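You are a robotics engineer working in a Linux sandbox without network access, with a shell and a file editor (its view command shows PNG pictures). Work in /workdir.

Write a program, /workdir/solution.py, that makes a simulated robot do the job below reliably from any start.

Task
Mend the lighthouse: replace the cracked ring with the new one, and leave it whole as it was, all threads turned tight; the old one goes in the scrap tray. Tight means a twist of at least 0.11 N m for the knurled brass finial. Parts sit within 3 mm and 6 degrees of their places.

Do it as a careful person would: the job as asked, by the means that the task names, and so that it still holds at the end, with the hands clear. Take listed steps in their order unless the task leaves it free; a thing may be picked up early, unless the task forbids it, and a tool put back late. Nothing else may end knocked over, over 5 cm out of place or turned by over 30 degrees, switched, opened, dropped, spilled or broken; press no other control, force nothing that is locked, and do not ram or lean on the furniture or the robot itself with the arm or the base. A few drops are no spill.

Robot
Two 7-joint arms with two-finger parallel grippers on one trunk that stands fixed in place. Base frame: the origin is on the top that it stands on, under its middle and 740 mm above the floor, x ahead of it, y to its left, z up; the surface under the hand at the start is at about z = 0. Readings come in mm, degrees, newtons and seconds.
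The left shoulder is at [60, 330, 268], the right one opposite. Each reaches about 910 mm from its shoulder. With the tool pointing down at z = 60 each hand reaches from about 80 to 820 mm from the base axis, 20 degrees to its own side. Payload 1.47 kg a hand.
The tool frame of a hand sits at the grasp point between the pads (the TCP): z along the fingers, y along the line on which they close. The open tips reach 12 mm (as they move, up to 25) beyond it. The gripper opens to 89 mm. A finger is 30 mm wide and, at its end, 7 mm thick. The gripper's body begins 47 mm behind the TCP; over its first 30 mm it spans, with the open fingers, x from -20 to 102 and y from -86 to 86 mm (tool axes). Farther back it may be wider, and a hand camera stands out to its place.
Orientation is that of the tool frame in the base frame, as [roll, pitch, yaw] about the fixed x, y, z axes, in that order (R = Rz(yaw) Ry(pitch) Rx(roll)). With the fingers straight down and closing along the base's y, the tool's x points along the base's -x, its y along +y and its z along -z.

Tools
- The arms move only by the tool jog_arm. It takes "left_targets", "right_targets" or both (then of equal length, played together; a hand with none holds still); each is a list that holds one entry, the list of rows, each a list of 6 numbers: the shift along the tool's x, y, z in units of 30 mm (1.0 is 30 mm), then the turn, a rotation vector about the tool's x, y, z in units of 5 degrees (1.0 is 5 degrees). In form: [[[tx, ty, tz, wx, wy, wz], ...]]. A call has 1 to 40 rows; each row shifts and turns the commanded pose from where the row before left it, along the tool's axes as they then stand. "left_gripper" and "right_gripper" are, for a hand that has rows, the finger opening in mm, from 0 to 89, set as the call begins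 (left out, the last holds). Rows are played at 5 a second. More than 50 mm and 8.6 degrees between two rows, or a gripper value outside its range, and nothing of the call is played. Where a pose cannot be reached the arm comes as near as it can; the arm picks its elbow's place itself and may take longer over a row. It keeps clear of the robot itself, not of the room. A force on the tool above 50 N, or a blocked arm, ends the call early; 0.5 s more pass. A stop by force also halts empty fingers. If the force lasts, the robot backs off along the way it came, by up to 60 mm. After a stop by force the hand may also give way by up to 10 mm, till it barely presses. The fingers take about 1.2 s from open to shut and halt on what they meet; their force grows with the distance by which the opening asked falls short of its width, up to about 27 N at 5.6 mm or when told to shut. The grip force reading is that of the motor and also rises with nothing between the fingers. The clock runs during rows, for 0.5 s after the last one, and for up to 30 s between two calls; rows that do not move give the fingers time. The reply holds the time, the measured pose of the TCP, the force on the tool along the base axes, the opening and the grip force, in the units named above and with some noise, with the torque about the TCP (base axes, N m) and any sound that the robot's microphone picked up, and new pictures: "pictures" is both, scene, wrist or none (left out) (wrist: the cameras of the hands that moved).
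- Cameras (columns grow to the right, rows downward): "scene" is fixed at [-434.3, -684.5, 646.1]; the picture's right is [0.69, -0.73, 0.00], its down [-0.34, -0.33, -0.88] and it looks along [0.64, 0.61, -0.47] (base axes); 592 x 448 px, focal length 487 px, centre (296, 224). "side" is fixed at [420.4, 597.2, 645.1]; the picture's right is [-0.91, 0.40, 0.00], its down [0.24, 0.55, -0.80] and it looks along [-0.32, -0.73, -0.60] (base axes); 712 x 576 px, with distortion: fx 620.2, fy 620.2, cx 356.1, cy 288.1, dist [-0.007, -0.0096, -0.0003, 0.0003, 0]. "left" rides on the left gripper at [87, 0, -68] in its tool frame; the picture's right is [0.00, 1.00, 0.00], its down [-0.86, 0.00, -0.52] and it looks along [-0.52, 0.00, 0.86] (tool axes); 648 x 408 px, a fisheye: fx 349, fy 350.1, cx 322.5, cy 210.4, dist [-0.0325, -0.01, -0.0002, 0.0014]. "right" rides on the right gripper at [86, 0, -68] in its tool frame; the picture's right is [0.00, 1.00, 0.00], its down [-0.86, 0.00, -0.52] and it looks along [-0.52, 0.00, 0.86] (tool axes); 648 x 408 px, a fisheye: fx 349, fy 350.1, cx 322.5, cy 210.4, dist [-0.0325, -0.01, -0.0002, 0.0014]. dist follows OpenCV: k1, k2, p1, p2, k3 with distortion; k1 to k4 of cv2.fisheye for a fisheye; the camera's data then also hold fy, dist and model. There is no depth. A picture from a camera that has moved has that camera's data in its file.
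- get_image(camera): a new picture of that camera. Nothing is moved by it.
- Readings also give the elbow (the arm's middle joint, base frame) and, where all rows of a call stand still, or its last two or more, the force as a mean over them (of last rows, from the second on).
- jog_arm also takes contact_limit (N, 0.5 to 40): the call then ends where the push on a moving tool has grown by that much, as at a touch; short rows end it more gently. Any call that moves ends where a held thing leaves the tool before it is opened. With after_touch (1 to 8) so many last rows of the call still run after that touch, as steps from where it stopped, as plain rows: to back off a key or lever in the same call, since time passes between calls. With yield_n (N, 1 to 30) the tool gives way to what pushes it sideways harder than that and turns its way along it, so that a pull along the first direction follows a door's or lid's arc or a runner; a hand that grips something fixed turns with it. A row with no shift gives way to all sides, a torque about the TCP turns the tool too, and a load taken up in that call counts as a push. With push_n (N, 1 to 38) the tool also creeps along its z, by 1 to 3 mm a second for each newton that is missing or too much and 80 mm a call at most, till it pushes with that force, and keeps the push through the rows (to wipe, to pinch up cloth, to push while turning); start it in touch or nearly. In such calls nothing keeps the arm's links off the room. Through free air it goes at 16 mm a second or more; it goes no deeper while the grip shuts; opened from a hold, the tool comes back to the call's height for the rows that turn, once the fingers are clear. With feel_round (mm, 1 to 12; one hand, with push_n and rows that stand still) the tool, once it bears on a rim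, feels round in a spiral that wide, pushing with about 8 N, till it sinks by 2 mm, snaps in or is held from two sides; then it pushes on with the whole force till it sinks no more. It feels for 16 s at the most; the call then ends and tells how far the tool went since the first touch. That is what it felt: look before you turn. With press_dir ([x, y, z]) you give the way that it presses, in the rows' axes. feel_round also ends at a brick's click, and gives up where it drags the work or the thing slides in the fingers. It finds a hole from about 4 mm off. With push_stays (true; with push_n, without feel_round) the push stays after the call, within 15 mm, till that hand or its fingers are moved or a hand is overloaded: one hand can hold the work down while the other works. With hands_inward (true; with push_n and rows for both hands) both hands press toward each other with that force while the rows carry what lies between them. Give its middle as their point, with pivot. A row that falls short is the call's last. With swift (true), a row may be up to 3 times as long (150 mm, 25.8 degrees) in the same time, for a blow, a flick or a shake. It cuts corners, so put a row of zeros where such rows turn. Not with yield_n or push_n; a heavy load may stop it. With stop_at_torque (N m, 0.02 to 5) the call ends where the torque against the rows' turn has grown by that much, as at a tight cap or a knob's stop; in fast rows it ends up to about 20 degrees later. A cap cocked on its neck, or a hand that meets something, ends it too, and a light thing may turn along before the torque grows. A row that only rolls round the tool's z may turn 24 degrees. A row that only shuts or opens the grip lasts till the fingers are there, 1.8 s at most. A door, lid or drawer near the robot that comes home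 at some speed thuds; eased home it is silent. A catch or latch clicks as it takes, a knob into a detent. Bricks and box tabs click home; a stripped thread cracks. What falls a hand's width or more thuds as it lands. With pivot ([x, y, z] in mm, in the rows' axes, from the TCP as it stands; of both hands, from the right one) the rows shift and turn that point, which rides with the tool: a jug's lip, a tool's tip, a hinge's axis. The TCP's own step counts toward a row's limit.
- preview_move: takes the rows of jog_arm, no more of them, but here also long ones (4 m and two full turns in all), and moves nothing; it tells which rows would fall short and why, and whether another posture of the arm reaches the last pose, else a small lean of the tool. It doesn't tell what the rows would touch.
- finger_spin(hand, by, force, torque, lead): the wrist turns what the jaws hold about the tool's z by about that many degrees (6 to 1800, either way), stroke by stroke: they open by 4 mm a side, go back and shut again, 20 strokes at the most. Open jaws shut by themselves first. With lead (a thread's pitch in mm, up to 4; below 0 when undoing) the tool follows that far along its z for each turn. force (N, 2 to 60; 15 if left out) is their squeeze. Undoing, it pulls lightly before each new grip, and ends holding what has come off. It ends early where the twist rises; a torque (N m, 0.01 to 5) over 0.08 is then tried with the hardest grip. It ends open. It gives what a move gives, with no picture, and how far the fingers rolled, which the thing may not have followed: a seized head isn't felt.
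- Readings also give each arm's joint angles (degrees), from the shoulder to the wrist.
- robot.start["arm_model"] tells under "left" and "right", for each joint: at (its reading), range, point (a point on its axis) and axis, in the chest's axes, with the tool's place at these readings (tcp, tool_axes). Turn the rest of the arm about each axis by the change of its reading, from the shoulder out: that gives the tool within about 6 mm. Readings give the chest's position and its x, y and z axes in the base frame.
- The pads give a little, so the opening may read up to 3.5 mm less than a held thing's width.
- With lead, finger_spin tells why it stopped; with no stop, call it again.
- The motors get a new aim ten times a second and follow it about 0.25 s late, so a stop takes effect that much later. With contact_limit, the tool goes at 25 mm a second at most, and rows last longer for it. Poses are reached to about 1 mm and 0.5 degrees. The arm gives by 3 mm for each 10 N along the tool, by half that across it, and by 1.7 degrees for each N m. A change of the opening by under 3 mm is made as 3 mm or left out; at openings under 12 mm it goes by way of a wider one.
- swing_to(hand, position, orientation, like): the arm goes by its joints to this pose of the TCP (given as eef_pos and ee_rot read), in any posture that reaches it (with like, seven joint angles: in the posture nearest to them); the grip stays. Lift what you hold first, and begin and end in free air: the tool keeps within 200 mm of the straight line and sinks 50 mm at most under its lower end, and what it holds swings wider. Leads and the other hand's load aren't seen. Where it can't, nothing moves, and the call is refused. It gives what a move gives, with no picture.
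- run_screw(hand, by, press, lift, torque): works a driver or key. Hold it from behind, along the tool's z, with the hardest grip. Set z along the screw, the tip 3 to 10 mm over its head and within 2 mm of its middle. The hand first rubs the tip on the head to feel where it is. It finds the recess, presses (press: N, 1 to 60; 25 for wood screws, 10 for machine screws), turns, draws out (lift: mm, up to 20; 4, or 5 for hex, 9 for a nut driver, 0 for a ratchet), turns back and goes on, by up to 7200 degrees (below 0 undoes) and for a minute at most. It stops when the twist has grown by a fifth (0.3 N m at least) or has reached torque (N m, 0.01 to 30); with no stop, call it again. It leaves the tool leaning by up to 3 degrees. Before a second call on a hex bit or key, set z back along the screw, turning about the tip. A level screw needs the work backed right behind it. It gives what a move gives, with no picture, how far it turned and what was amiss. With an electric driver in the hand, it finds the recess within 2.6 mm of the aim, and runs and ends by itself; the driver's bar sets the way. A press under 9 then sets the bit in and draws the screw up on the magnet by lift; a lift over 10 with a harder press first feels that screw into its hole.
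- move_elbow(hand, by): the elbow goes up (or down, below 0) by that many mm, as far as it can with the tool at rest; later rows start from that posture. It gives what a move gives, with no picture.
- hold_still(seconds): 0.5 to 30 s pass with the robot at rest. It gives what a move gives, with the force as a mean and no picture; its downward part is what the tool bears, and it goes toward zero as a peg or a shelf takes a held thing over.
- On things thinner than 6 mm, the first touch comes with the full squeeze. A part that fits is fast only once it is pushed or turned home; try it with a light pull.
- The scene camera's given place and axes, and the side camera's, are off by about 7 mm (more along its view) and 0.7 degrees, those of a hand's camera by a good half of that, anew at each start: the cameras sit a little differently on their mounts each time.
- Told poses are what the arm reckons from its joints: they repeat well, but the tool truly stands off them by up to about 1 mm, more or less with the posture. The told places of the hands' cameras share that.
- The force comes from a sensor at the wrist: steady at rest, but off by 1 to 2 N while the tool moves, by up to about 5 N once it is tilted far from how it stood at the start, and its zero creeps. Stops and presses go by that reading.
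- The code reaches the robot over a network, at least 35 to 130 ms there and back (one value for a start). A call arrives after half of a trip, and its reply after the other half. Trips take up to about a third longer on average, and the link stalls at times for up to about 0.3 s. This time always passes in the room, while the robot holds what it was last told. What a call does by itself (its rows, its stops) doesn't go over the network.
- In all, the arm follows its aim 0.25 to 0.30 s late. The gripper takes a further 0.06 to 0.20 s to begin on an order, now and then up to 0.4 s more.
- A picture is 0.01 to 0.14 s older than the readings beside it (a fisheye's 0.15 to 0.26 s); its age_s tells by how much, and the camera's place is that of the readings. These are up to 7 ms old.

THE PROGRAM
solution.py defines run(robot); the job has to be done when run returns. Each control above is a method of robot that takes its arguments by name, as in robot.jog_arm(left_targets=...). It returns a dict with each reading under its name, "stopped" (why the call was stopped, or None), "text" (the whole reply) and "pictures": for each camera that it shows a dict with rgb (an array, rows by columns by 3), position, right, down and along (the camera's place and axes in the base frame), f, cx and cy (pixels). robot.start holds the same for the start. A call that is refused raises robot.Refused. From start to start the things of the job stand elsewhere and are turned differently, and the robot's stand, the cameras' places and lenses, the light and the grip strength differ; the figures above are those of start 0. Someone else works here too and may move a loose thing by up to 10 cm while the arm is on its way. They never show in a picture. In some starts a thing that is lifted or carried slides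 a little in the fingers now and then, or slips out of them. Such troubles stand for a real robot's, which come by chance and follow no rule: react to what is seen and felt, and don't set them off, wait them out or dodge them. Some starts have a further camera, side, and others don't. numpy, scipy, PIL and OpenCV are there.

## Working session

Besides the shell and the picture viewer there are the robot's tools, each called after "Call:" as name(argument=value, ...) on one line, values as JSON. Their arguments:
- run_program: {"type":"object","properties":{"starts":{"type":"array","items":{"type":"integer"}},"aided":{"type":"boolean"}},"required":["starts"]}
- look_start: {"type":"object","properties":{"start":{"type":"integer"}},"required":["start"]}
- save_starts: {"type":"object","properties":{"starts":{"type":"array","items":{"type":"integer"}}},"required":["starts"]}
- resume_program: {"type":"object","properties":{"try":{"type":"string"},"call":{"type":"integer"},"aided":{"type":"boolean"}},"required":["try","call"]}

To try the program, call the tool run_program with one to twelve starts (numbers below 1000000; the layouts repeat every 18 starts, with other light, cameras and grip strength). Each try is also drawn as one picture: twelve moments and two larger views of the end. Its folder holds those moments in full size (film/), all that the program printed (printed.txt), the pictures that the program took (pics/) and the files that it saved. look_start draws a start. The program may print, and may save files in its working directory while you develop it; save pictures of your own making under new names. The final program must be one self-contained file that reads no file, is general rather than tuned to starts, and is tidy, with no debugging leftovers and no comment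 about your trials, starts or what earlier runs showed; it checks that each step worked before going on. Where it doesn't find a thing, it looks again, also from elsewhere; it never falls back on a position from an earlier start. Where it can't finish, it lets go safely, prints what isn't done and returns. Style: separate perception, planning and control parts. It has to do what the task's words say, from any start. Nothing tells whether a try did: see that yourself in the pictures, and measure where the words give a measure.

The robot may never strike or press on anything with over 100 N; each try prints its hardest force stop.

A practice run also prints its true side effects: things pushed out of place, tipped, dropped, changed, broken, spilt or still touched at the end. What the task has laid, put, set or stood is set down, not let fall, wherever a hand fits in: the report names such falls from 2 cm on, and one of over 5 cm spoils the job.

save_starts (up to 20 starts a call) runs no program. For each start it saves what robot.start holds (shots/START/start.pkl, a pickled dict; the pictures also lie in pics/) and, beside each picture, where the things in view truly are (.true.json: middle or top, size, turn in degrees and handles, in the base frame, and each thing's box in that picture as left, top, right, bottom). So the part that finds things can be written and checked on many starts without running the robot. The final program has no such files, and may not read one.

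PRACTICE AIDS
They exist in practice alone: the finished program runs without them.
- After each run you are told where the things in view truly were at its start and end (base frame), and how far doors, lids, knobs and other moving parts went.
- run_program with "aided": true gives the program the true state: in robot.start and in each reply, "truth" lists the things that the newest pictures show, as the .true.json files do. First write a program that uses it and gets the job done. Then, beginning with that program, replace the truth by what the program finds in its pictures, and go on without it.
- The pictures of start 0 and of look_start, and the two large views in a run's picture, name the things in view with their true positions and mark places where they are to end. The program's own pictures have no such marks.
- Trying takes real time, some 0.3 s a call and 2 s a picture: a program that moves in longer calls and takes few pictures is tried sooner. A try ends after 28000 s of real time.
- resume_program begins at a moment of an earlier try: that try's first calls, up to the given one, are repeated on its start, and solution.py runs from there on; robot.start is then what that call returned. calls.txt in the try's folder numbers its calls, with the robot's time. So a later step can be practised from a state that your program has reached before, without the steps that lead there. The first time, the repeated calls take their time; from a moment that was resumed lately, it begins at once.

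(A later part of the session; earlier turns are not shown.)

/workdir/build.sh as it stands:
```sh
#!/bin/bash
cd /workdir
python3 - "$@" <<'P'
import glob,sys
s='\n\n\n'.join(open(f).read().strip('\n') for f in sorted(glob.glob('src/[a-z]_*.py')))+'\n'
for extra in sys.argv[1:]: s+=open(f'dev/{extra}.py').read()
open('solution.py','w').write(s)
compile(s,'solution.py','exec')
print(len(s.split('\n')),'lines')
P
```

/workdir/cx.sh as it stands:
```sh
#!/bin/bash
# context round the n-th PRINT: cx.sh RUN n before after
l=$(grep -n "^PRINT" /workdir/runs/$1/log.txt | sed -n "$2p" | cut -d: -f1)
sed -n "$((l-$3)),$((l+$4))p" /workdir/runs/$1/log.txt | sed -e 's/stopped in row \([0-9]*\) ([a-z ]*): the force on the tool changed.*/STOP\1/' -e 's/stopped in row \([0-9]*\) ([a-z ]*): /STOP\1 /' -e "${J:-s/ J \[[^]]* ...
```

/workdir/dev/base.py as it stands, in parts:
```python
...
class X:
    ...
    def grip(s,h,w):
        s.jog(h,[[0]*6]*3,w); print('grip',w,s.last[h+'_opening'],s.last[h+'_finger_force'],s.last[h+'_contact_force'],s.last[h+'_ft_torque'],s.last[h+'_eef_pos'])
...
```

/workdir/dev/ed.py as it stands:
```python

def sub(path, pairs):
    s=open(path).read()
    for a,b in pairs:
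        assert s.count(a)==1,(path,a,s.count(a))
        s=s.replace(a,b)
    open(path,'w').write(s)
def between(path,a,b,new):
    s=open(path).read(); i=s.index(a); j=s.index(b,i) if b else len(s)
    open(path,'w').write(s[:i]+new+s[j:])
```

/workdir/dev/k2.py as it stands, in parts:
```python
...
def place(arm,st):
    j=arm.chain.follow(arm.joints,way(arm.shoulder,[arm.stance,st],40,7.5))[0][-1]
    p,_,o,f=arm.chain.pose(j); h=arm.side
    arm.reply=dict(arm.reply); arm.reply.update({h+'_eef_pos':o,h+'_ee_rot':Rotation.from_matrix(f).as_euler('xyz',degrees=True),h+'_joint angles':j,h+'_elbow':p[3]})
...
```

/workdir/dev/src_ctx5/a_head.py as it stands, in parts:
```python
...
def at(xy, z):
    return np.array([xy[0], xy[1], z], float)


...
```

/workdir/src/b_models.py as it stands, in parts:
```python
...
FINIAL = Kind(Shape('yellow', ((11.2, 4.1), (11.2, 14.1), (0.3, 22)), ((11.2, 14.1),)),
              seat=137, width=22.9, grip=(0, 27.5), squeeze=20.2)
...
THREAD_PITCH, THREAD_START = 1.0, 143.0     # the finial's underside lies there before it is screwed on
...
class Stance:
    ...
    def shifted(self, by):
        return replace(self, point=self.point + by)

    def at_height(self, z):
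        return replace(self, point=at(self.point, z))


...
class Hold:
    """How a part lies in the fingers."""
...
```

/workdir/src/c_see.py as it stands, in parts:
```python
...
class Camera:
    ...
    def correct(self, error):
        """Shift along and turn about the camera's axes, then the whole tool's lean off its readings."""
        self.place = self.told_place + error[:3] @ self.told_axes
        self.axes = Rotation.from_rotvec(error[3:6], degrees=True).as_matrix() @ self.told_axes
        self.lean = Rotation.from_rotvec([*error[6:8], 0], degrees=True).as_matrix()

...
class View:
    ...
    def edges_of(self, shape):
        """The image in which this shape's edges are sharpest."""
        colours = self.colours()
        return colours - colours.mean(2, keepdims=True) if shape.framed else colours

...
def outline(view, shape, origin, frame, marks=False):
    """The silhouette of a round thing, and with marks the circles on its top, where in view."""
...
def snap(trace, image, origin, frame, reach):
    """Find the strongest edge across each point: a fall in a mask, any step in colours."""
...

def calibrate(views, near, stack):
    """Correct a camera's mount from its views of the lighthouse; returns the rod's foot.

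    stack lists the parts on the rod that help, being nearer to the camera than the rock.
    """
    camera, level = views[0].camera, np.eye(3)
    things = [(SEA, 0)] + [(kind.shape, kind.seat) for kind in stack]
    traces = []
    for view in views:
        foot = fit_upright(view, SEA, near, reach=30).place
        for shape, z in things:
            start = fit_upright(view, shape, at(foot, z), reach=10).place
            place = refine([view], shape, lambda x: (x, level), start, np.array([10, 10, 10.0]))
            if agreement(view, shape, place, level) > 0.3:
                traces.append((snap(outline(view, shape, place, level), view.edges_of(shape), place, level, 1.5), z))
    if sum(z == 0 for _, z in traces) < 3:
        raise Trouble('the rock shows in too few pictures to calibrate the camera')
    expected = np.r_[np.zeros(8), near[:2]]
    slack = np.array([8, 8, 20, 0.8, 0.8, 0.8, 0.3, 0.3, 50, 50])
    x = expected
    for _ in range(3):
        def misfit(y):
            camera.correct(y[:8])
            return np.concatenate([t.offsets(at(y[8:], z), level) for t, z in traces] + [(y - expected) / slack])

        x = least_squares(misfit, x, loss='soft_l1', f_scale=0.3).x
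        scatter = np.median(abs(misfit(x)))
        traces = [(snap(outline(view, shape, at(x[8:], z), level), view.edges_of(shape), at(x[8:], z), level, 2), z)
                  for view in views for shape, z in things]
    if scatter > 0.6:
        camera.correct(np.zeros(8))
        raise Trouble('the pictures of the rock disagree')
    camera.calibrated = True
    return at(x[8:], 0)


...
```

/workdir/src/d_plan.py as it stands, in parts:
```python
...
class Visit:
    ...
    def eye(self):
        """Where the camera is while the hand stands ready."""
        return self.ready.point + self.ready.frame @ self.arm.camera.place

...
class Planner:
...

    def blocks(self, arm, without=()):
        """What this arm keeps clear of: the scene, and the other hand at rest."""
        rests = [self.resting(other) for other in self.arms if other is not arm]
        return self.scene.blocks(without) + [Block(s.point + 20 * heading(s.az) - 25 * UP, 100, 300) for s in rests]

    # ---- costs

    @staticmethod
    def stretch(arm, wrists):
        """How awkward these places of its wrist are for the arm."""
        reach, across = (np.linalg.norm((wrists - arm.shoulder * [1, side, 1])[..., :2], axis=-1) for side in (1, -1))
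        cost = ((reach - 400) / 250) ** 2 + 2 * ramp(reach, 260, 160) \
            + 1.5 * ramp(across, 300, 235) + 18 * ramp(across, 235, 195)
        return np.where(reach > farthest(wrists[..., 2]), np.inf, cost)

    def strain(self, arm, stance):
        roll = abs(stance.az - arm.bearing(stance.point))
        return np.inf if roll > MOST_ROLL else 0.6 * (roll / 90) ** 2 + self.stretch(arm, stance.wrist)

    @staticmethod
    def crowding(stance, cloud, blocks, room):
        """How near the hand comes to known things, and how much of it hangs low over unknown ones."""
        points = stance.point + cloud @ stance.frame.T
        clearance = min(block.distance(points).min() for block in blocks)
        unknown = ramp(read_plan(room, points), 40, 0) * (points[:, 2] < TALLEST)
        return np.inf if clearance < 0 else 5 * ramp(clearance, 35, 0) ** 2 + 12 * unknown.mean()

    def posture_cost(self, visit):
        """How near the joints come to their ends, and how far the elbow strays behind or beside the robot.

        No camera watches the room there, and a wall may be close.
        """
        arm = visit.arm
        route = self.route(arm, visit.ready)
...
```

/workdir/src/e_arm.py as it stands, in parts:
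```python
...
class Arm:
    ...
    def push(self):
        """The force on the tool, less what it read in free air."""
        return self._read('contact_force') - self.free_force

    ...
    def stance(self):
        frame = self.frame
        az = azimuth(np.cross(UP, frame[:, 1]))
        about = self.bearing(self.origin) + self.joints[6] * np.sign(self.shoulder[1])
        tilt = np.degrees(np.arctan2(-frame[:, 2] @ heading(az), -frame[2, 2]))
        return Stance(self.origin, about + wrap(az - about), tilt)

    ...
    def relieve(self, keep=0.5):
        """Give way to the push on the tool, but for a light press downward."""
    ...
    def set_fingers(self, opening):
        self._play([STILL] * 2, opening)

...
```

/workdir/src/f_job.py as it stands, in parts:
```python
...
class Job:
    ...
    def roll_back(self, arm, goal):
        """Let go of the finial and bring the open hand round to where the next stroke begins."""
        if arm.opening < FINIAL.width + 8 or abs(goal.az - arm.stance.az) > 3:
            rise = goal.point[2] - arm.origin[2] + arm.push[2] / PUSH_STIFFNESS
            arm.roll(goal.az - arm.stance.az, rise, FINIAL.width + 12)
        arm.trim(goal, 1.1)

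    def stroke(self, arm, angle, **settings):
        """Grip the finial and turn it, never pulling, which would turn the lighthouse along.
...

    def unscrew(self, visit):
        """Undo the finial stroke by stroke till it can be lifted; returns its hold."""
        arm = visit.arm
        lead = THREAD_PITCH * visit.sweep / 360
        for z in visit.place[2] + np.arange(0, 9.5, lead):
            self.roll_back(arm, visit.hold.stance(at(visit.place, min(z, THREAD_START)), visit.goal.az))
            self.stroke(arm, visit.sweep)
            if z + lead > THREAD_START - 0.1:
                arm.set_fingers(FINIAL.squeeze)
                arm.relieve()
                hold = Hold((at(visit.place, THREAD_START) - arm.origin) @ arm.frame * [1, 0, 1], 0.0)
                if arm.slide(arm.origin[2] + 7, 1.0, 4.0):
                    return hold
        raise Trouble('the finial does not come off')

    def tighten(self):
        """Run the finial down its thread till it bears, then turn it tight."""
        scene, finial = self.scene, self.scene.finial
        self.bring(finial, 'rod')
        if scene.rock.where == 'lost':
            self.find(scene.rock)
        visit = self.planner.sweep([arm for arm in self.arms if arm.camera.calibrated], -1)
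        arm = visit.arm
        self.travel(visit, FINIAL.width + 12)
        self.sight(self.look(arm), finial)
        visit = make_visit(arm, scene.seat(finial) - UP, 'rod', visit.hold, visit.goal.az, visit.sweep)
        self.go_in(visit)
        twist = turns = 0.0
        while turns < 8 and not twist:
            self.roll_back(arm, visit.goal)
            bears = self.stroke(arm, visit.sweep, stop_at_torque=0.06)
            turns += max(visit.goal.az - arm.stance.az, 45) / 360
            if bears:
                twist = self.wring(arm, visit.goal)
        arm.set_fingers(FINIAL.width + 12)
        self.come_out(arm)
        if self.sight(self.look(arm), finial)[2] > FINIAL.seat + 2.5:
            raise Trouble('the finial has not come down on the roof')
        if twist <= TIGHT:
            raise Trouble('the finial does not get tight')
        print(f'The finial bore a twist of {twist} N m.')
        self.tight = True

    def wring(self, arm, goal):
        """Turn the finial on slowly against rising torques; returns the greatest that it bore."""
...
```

View /workdir/v/a.png

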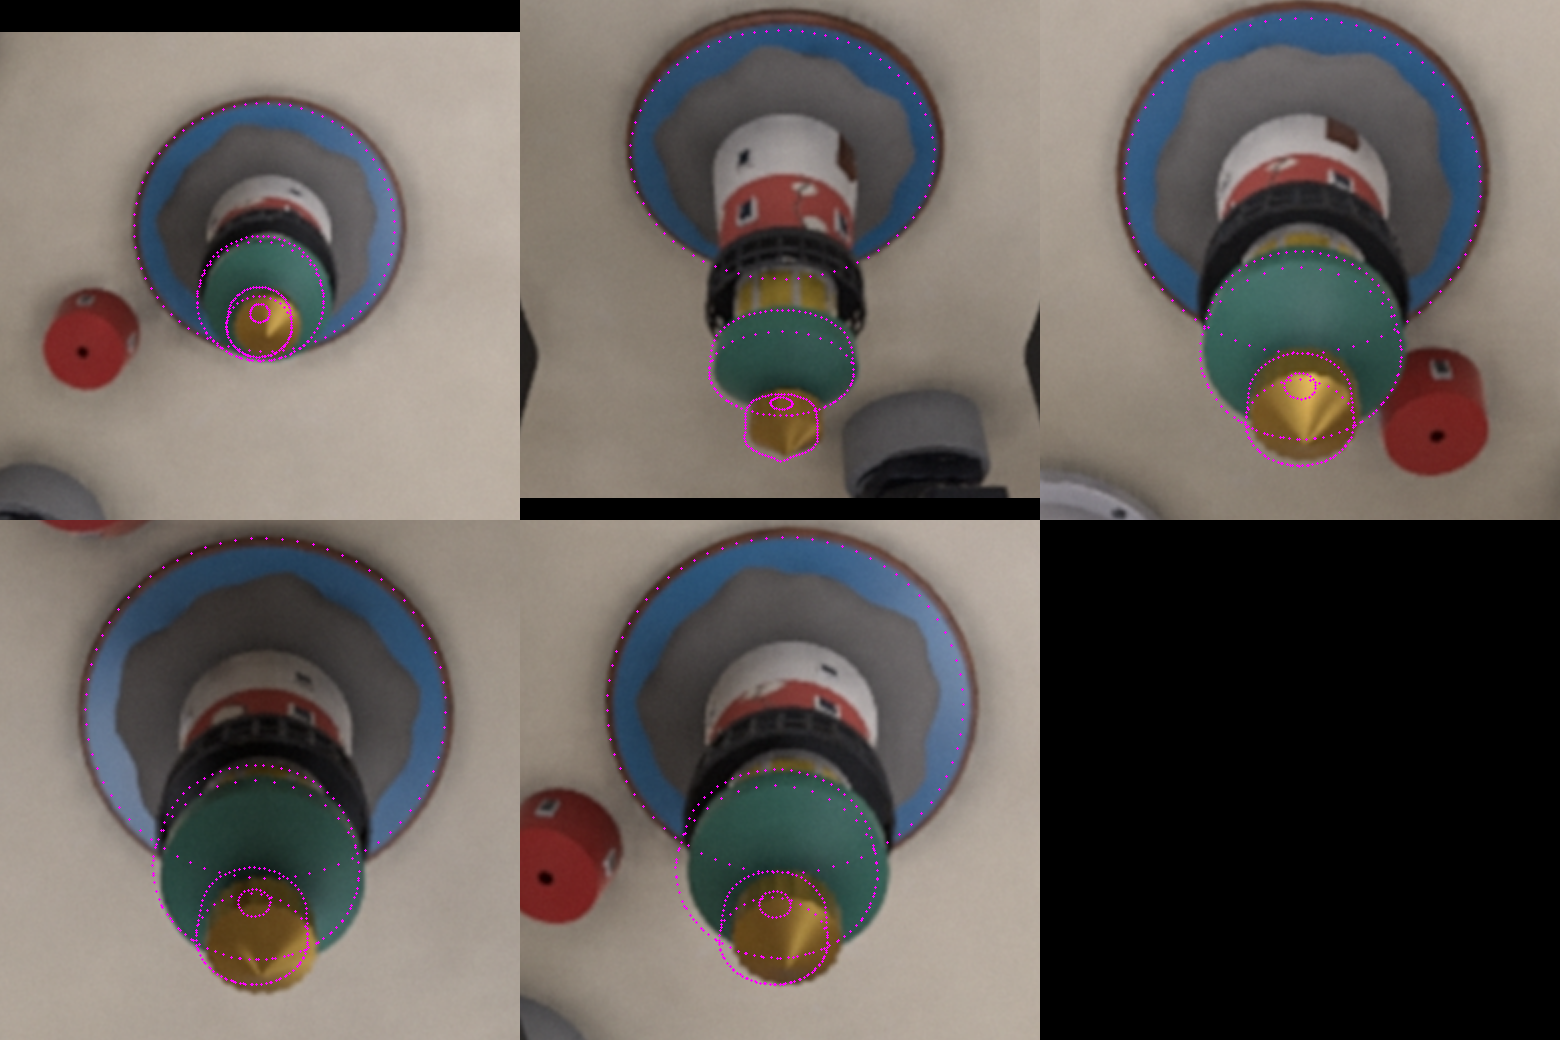

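```bash
cd /workdir && cp src/c_see.py /tmp/c_keep.py && for w in 0.5 1 2 4; do cp /tmp/c_keep.py src/c_see.py; python3 - <<EOF
import sys; sys.path.insert(0,'/workdir/dev')
from ed import *
between('src/c_see.py',"    slack = np.array([8, 8, 20, 0.8","        traces = [(snap(outline(view, shape, at(x[8:]",'''    slack = np.array([2.2, 2.2, 5, 0.3, 0.3, 0.3, 0.1, 0.1, 50, 50]) / $w
    x = expected
    for _ in range(3):
        def misfit(y):
            camera.correct(y[:8])
            offsets = np.concatenate([t.offsets(at(y[8:], z), level) for t, z in traces])
            return np.r_[offsets / (1 + (offsets / 0.6) ** 2) ** 0.25, (y - expected) / slack]

        x = least_squares(misfit, x).x
        scatter = np.median(abs(misfit(x)))
''')
EOF
echo w $w; python3 dev/q32.py 026 027 029 | grep -E "start120|start117|029_start128|aim rms" | cut -c1-150; done
```

```text
w 0.5
027_start117 st1 l n4 shift [ 1.  -1.6  7.1] rot [-0.15  0.09 -0.17] foot [-0.4 -1.3] held [ 0.5 -0.6 -0.1] aim [-0.2  0.5] 5
027_start120 st1 l n4 shift [ 1.5 -1.9 -4.5] rot [ 0.12 -0.11 -0.36] foot [ 0.  -0.1] held [-0.3  0.2 -0.4] aim [-0.4 -0.4] 14
029_start120 st1 l n5 shift [ 0.9 -1.2 -4.5] rot [ 0.04 -0.25  0.01] foot [0. 0.] held [-0.8  0.2 -1.1] aim [-1.2  0.2] 11
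029_start128 st1 r n5 shift [ 0.9 -0.7  3.6] rot [ 0.24  0.4  -0.15] foot [1.5 0.1] held [-0.2 -0.9 -0. ] aim [-0.1  0.1] 6
aim rms [0.37 0.32] mean [-0.16  0.11] max [1.2 1. ] failed 0
w 1
027_start117 st1 l n4 shift [ 0.7 -1.6  7.1] rot [-0.14  0.01 -0.05] foot [-0.4 -1.3] held [ 0.5 -0.6 -0.1] aim [-0.2  0.6] 5
027_start120 st1 l n4 shift [ 1.1 -1.9 -4.5] rot [ 0.11 -0.22 -0.18] foot [ 0.  -0.1] held [-0.3  0.2 -0.4] aim [-0.5 -0.1] 14
029_start120 st1 l n5 shift [ 1.  -1.2 -4.5] rot [ 0.04 -0.24  0.01] foot [0. 0.] held [-0.9  0.1 -1.1] aim [-1.2  0.2] 11
029_start128 st1 r n5 shift [ 0.9 -0.7  3.6] rot [ 0.23  0.38 -0.14] foot [1.5 0.1] held [-0.3 -0.8 -0. ] aim [-0.1  0.1] 6
aim rms [0.39 0.31] mean [-0.19  0.11] max [1.2 0.8] failed 0
w 2
027_start117 st1 l n4 shift [ 0.6 -1.7  7. ] rot [-0.11 -0.04 -0.03] foot [-0.3 -1.3] held [ 0.6 -0.5  0. ] aim [-0.3  0.6] 5
027_start120 st1 l n4 shift [ 1.1 -1.7 -4.4] rot [ 0.07 -0.23 -0.12] foot [ 0. -0.] held [-0.3  0.2 -0.5] aim [-0.6  0. ] 14
029_start120 st1 l n5 shift [ 1.  -1.2 -4.5] rot [ 0.03 -0.22  0.  ] foot [0. 0.] held [-0.9  0.1 -1.1] aim [-1.2  0.2] 11
029_start128 st1 r n5 shift [ 0.7 -0.6  3.6] rot [ 0.21  0.34 -0.11] foot [1.4 0.1] held [-0.3 -0.8 -0. ] aim [-0.2  0.1] 6
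aim rms [0.44 0.31] mean [-0.23  0.1 ] max [1.2 0.7] failed 0
w 4
027_start117 st1 l n4 shift [ 0.5 -1.8  6.9] rot [-0.08 -0.06 -0.03] foot [-0.2 -1.3] held [ 0.7 -0.5  0.1] aim [-0.3  0.6] 5
027_start120 st1 l n4 shift [ 1.2 -1.5 -4.1] rot [-0.   -0.2  -0.09] foot [ 0. -0.] held [-0.4  0.1 -0.8] aim [-0.8 -0.1] 14
029_start120 st1 l n5 shift [ 1.1 -1.1 -4.4] rot [ 0.   -0.19 -0.01] foot [0.  0.1] held [-0.9  0.1 -1.2] aim [-1.3  0.1] 11
029_start128 st1 r n5 shift [ 0.4 -0.5  3.7] rot [ 0.16  0.23 -0.05] foot [1.4 0. ] held [-0.4 -0.7 -0.1] aim [-0.3  0.3] 6
aim rms [0.55 0.41] mean [-0.3  0.1] max [1.4 1.2] failed 0
```

```bash
cd /workdir && cp /tmp/c_keep.py src/c_see.py && cat > /tmp/e3.py <<'EOF'
import sys; sys.path.insert(0,'/workdir/dev')
from ed import *
between('src/c_see.py',"    expected = np.r_[np.zeros(8)","    if scatter > 0.6:",'''    x = expected = np.r_[np.zeros(8), near[:2]]
    slack = np.array([2.2, 2.2, 5, 0.3, 0.3, 0.3, 0.1, 0.1, 50, 50])

    def misfit(y):
        camera.correct(y[:8])
        offsets = np.concatenate([trace.offsets(at(y[8:], z), level) for trace, z in traces])
        return np.r_[offsets / (1 + (offsets / 0.6) ** 2) ** 0.25, (y - expected) / slack]

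    for _ in range(3):
        x = least_squares(misfit, x).x
        scatter = np.median(abs(misfit(x)))
        traces = [(retrace(view, shape, at(x[8:], z)), z) for view in views for shape, z in things]
''')
sub('src/c_see.py',[
("traces.append((snap(outline(view, shape, place, level), view.edges_of(shape), place, level, 1.5), z))","traces.append((retrace(view, shape, place), z))"),
("    if scatter > 0.6:","    if scatter > 0.55:"),
('''def calibrate(views, near, stack):''','''def retrace(view, shape, place):
    """The edges that a picture shows close to the silhouette of an upright thing."""
    return snap(outline(view, shape, place, np.eye(3)), view.edges_of(shape), place, np.eye(3), 2)


def calibrate(views, near, stack):'''),
])
sub('src/f_job.py',[
('''    def unscrew(self, visit):
        """Undo the finial stroke by stroke till it can be lifted; returns its hold."""
        arm = visit.arm
        lead = THREAD_PITCH * visit.sweep / 360
        for z in visit.place[2] + np.arange(0, 9.5, lead):
            self.roll_back(arm, visit.hold.stance(at(visit.place, min(z, THREAD_START)), visit.goal.az))
            self.stroke(arm, visit.sweep)
            if z + lead > THREAD_START - 0.1:
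                arm.set_fingers(FINIAL.squeeze)
                arm.relieve()
                hold = Hold((at(visit.place, THREAD_START) - arm.origin) @ arm.frame * [1, 0, 1], 0.0)
''','''    @staticmethod
    def centred(arm, goal):
        """A hand that turns off the rod's axis is pulled aside by twice its error; this makes up for it."""
        pulled = np.hypot(*arm.push[:2]) > 1.5
        return goal.shifted(at(arm.origin - goal.point, 0) / 2) if pulled else goal

    def unscrew(self, visit):
        """Undo the finial stroke by stroke till it can be lifted; returns its hold."""
        arm, goal = visit.arm, visit.goal
        lead = THREAD_PITCH * visit.sweep / 360
        for z in visit.place[2] + np.arange(0, 9.5, lead):
            self.roll_back(arm, goal.at_height(min(z, THREAD_START) + FINIAL.grip[1]))
            self.stroke(arm, visit.sweep)
            goal = self.centred(arm, goal)
            if z + lead > THREAD_START - 0.1:
                arm.set_fingers(FINIAL.squeeze)
                arm.relieve()
                hold = Hold((at(goal.point, THREAD_START) - arm.origin) @ arm.frame * [1, 0, 1], 0.0)
'''),
('''        twist = turns = 0.0
        while turns < 8 and not twist:
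            self.roll_back(arm, visit.goal)
            bears = self.stroke(arm, visit.sweep, stop_at_torque=0.06)
            turns += max(visit.goal.az - arm.stance.az, 45) / 360
            if bears:
                twist = self.wring(arm, visit.goal)
''','''        goal, twist, turns = visit.goal, 0.0, 0.0
        while turns < 8 and not twist:
            self.roll_back(arm, goal)
            bears = self.stroke(arm, visit.sweep, stop_at_torque=0.06)
            turns += max(goal.az - arm.stance.az, 45) / 360
            if bears:
                twist = self.wring(arm, goal)
            else:
                goal = self.centred(arm, goal)
'''),
])
EOF
python3 /tmp/e3.py; Q=1 python3 dev/q32.py 026 027 029; ./cx.sh 029_start128 1 7 22; echo; ./cx.sh 029_start118 1 8 25
```

```text
aim rms [0.39 0.3 ] mean [-0.19  0.11] max [1.2 0.7] failed 0
   onrod red [223.1 132.   51.8] 0.93 err [ 3.1 -0.  -0.2] tilt 0 yaw 46.0
STEP 7 bring gallery rod after call 219
   plan pick 576 0.2s ['r [422. 172.] roll 0 tilt 0 sw 0.0 c 0.8+0.0','r [222. 132.] roll 0 tilt 0 sw 0.0 c 1.1+0.0'] 0
222 421.1 r go<travel [422.1,172.7,128.6] [-0.1,54.3] F [0.0,0.6,-0.8] op 72.3 0.0 E [131,161] 
PIC 29 look<take
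   fit dark [421.8 172.6   0. ] 0.75 moved 0.3 err [ 2.8 -2.4  0. ] tilt 0 yaw 28.0
225 427.1 r feel<go_in [422.3,172.5,37.9] [-0.1,54.3] F [0.3,0.3,-0.6] op 73.0 0.1 E [148,182] STOP20
PRINT Trying again: the hand touched something on its way down.
226 428.3 r set_fingers<back_off [421.9,172.6,37.8] [-0.1,54.3] F [0.6,0.5,-0.6] op 84.8 0.2 E [148,182] 
227 430.0 r go<come_out [421.7,172.8,129.1] [-0.1,54.3] F [0.1,0.2,-0.4] op 84.8 0.1 E [132,160] 
   plan pick 576 0.2s ['r [422. 173.] roll -30 tilt 0 sw 0.0 c 0.8+0.0','r [222. 132.] roll -30 tilt 0 sw 0.0 c 1.2+0.0'] 0
230 433.0 r go<travel [422.1,173.1,129.7] [-0.1,24.2] F [0.0,-0.2,-0.7] op 73.6 0.2 E [124,167] 
PIC 30 look<take
   fit dark [405.8 156.6   0. ] 0.00 moved 22.6 err [-70.2  18.6   0. ] tilt 0 yaw 29.0
PRINT Trying again: the gallery is not where it was.
234 439.7 r go<rest [398.0,-360.1,401.8] [0.2,-5.1] F [-0.1,0.1,-0.8] op 73.6 0.0 E [-72,-67] 
235 440.9 r lift_elbow<rest<make_way_for<can_do [398.1,-359.8,401.7] [0.2,-5.1] F [0.2,0.0,-0.6] op 73.6 0.1 E [-74,-35] 
   plan best<lookout<find 66 0.2s ['l [492. 173.] roll 0 tilt 0 sw 0.0 c 0.1+0.0'] 2.0
237 443.6 l go<travel [491.7,172.6,344.4] [0.1,-19.9] F [0.5,-0.4,-0.3] op 89.0 0.0 E [30,-17] 
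PIC 31 look<find
   fit dark [482.8 140.1   0. ] 0.94 moved 7.9 err [6.8 2.1 0. ] tilt 0 yaw 29.0
   plan best<lookout<find 55 0.1s ['l [483. 140.] roll -60 tilt 0 sw 0.0 c 0.3+0.0'] 1.5
241 448.3 l go<travel [482.9,139.3,344.5] [0.3,-84.2] F [0.0,-0.1,-0.1] op 89.0 0.0 E [33,-20] 
PIC 32 look<find
   fit dark [480.9 132.5   0. ] 0.95 moved 4.9 err [ 4.9 -5.5  0. ] tilt 0 yaw 29.0
   fit dark [729.  467.4   0. ] 0.55 moved 16.9 err [253.  329.4   0. ] tilt 0 yaw 29.0
   fit dark [-39.4   6.2   0. ] 0.55 moved 27.1 err [-515.4 -131.8    0. ] tilt 0 yaw 29.0
245 454.7 l go<rest [398.9,360.6,399.8] [0.1,5.0] F [0.6,0.0,-0.1] op 89.0 0.0 E [-72,-25] 
   plan pick 575 1.3s ['r [481. 132.] roll 0 tilt 0 sw 0.0 c 0.8+0.0','r [222. 132.] roll -10 tilt 0 sw 0.0 c 1.1+0.0'] 0.5
248 460.9 r go<travel [480.3,131.4,128.5] [0.0,47.7] F [0.2,0.2,-0.6] op 73.6 0.0 E [152,147] 

   fit red [470.  235.6   0. ] 0.91 moved 0.1 err [ 0.  -0.4  0. ] tilt 0 yaw -35.0
224 395.2 l feel<go_in [464.4,241.6,28.9] [-30.0,-53.0] F [0.3,0.0,0.0] op 72.0 0.0 E [95,-42] 
PIC 29 look<take
   fit red [469.8 235.4   0. ] 0.91 moved 0.4 err [-0.2 -0.6  0. ] tilt 0 yaw -35.0
227 397.5 l go<trim [465.1,243.1,29.9] [-30.0,-53.0] F [0.1,0.1,-0.2] op 72.0 0.1 E [95,-41] 
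228 398.7 l go<trim [464.4,241.9,30.1] [-30.0,-53.0] F [0.1,-0.1,-0.4] op 72.0 0.1 E [95,-41] 
229 400.8 l set_fingers<take [464.6,242.1,30.3] [-30.0,-53.0] F [0.5,0.1,-0.1] op 52.0 27.5 E [95,-41] 
230 402.4 l go<come_out [432.6,284.5,119.3] [-30.0,-52.9] F [0.2,-0.2,-0.1] op 25.2 1.5 E [-27,39] STOP6 the held thing left the tool; the comman
PRINT Trying again: the cracked ring has left the fingers.
231 404.0 l set_fingers<back_off [432.7,284.5,119.3] [-30.1,-52.9] F [0.3,-0.1,-0.4] op 36.8 0.1 E [-27,39] 
232 405.2 l go<come_out [432.6,284.6,120.7] [-30.1,-52.9] F [0.1,-0.2,-0.3] op 36.8 0.1 E [-27,39] 
   plan best<lookout<find 59 0.1s ['l [508. 278.] roll 0 tilt 0 sw 0.0 c 0.0+0.0'] 0
234 408.2 l go<travel [508.8,278.0,344.6] [0.1,-6.5] F [0.0,-0.2,-0.3] op 88.8 0.0 E [26,-5] 
PIC 30 look<find
   fit red [243.2 142.3   0. ] 0.96 moved 7.6 err [-0.8  0.3  0. ] tilt 0 yaw 5.0
   fit red [436.9 268.    0. ] 0.82 moved 4.1 err [-0.1 -0.   0. ] tilt 0 yaw -40.0
   plan best<lookout<find 49 0.1s ['l [437. 268.] roll -60 tilt 0 sw 0.0 c 0.3+0.0'] 0
238 412.6 l go<travel [437.2,267.5,344.7] [0.0,-69.4] F [0.4,-0.4,-0.3] op 88.8 0.1 E [-43,4] 
PIC 31 look<find
   fit red [244.5 142.4   0. ] 0.96 moved 12.7 err [0.5 0.4 0. ] tilt 0 yaw 5.0
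   fit red [437.2 268.1   0. ] 0.89 moved 5.2 err [0.2 0.1 0. ] tilt 0 yaw -40.0
242 418.6 l go<rest [338.2,524.9,399.7] [0.2,35.2] F [0.2,-0.2,-0.6] op 88.8 0.0 E [-76,-19] 
244   preview no: right hand would fall short: row 17,18,19 (row 17: joint 1,2 at its end (1 is at the shoulder); short by 31.0 mm and 0.0 degrees; no clear posture 
245   preview no: right hand would fall short: row 18,19 (row 18: the arm would meet the other arm; short by 41.0 mm and 0.0 degrees; no clear posture reaches the last
246   preview no: right hand would fall short: row 18,19 (row 18: the arm would meet the other arm; short by 29.0 mm and 0.0 degrees; no clear posture reaches the last
247   preview no: right hand would fall short: row 17,18 (row 17: the arm would meet the other arm; short by 48.0 mm and 0.0 degrees; no clear posture reaches the last
248   preview no: right hand would fall short: row 18,19 (row 18: the arm would meet the other arm; short by 12.0 mm and 0.0 degrees; no clear posture reaches the last
249   preview no: right hand would fall short: row 20 (row 20: the arm would meet the other arm; short by 58.0 mm and 0.0 degrees; no clear posture reaches the last pos
250   preview no: right hand would fall short: row 20 (row 20: the arm would meet the other arm; short by 21.0 mm and 0.0 degrees; no clear posture reaches the last pos
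251   preview no: right hand would fall short: row 17 (row 17: the arm would meet the other arm; short by 41.0 mm and 0.0 degrees; no clear posture reaches the last pos
   plan pick 2338 3.7s ['l [437. 268.] roll -80 tilt -30 sw 0.0 c 0.8+0.0','l [ 73. 161.] roll -130 tilt -30 sw 0.0 c 1.8+2.8'] 0
254 427.7 l go<travel [436.3,330.2,120.1] [-29.8,-89.5] F [0.1,0.0,-0.1] op 72.8 0.0 E [37,21] 
PIC 32 look<take
   fit red [436.9 268.1   0. ] 0.88 moved 0.3 err [-0.1  0.1  0. ] tilt 0 yaw -40.0
```

```bash
cd /workdir && ./build.sh log && cp -r src dev/src_ctx7a
```

```text
1864 lines
```

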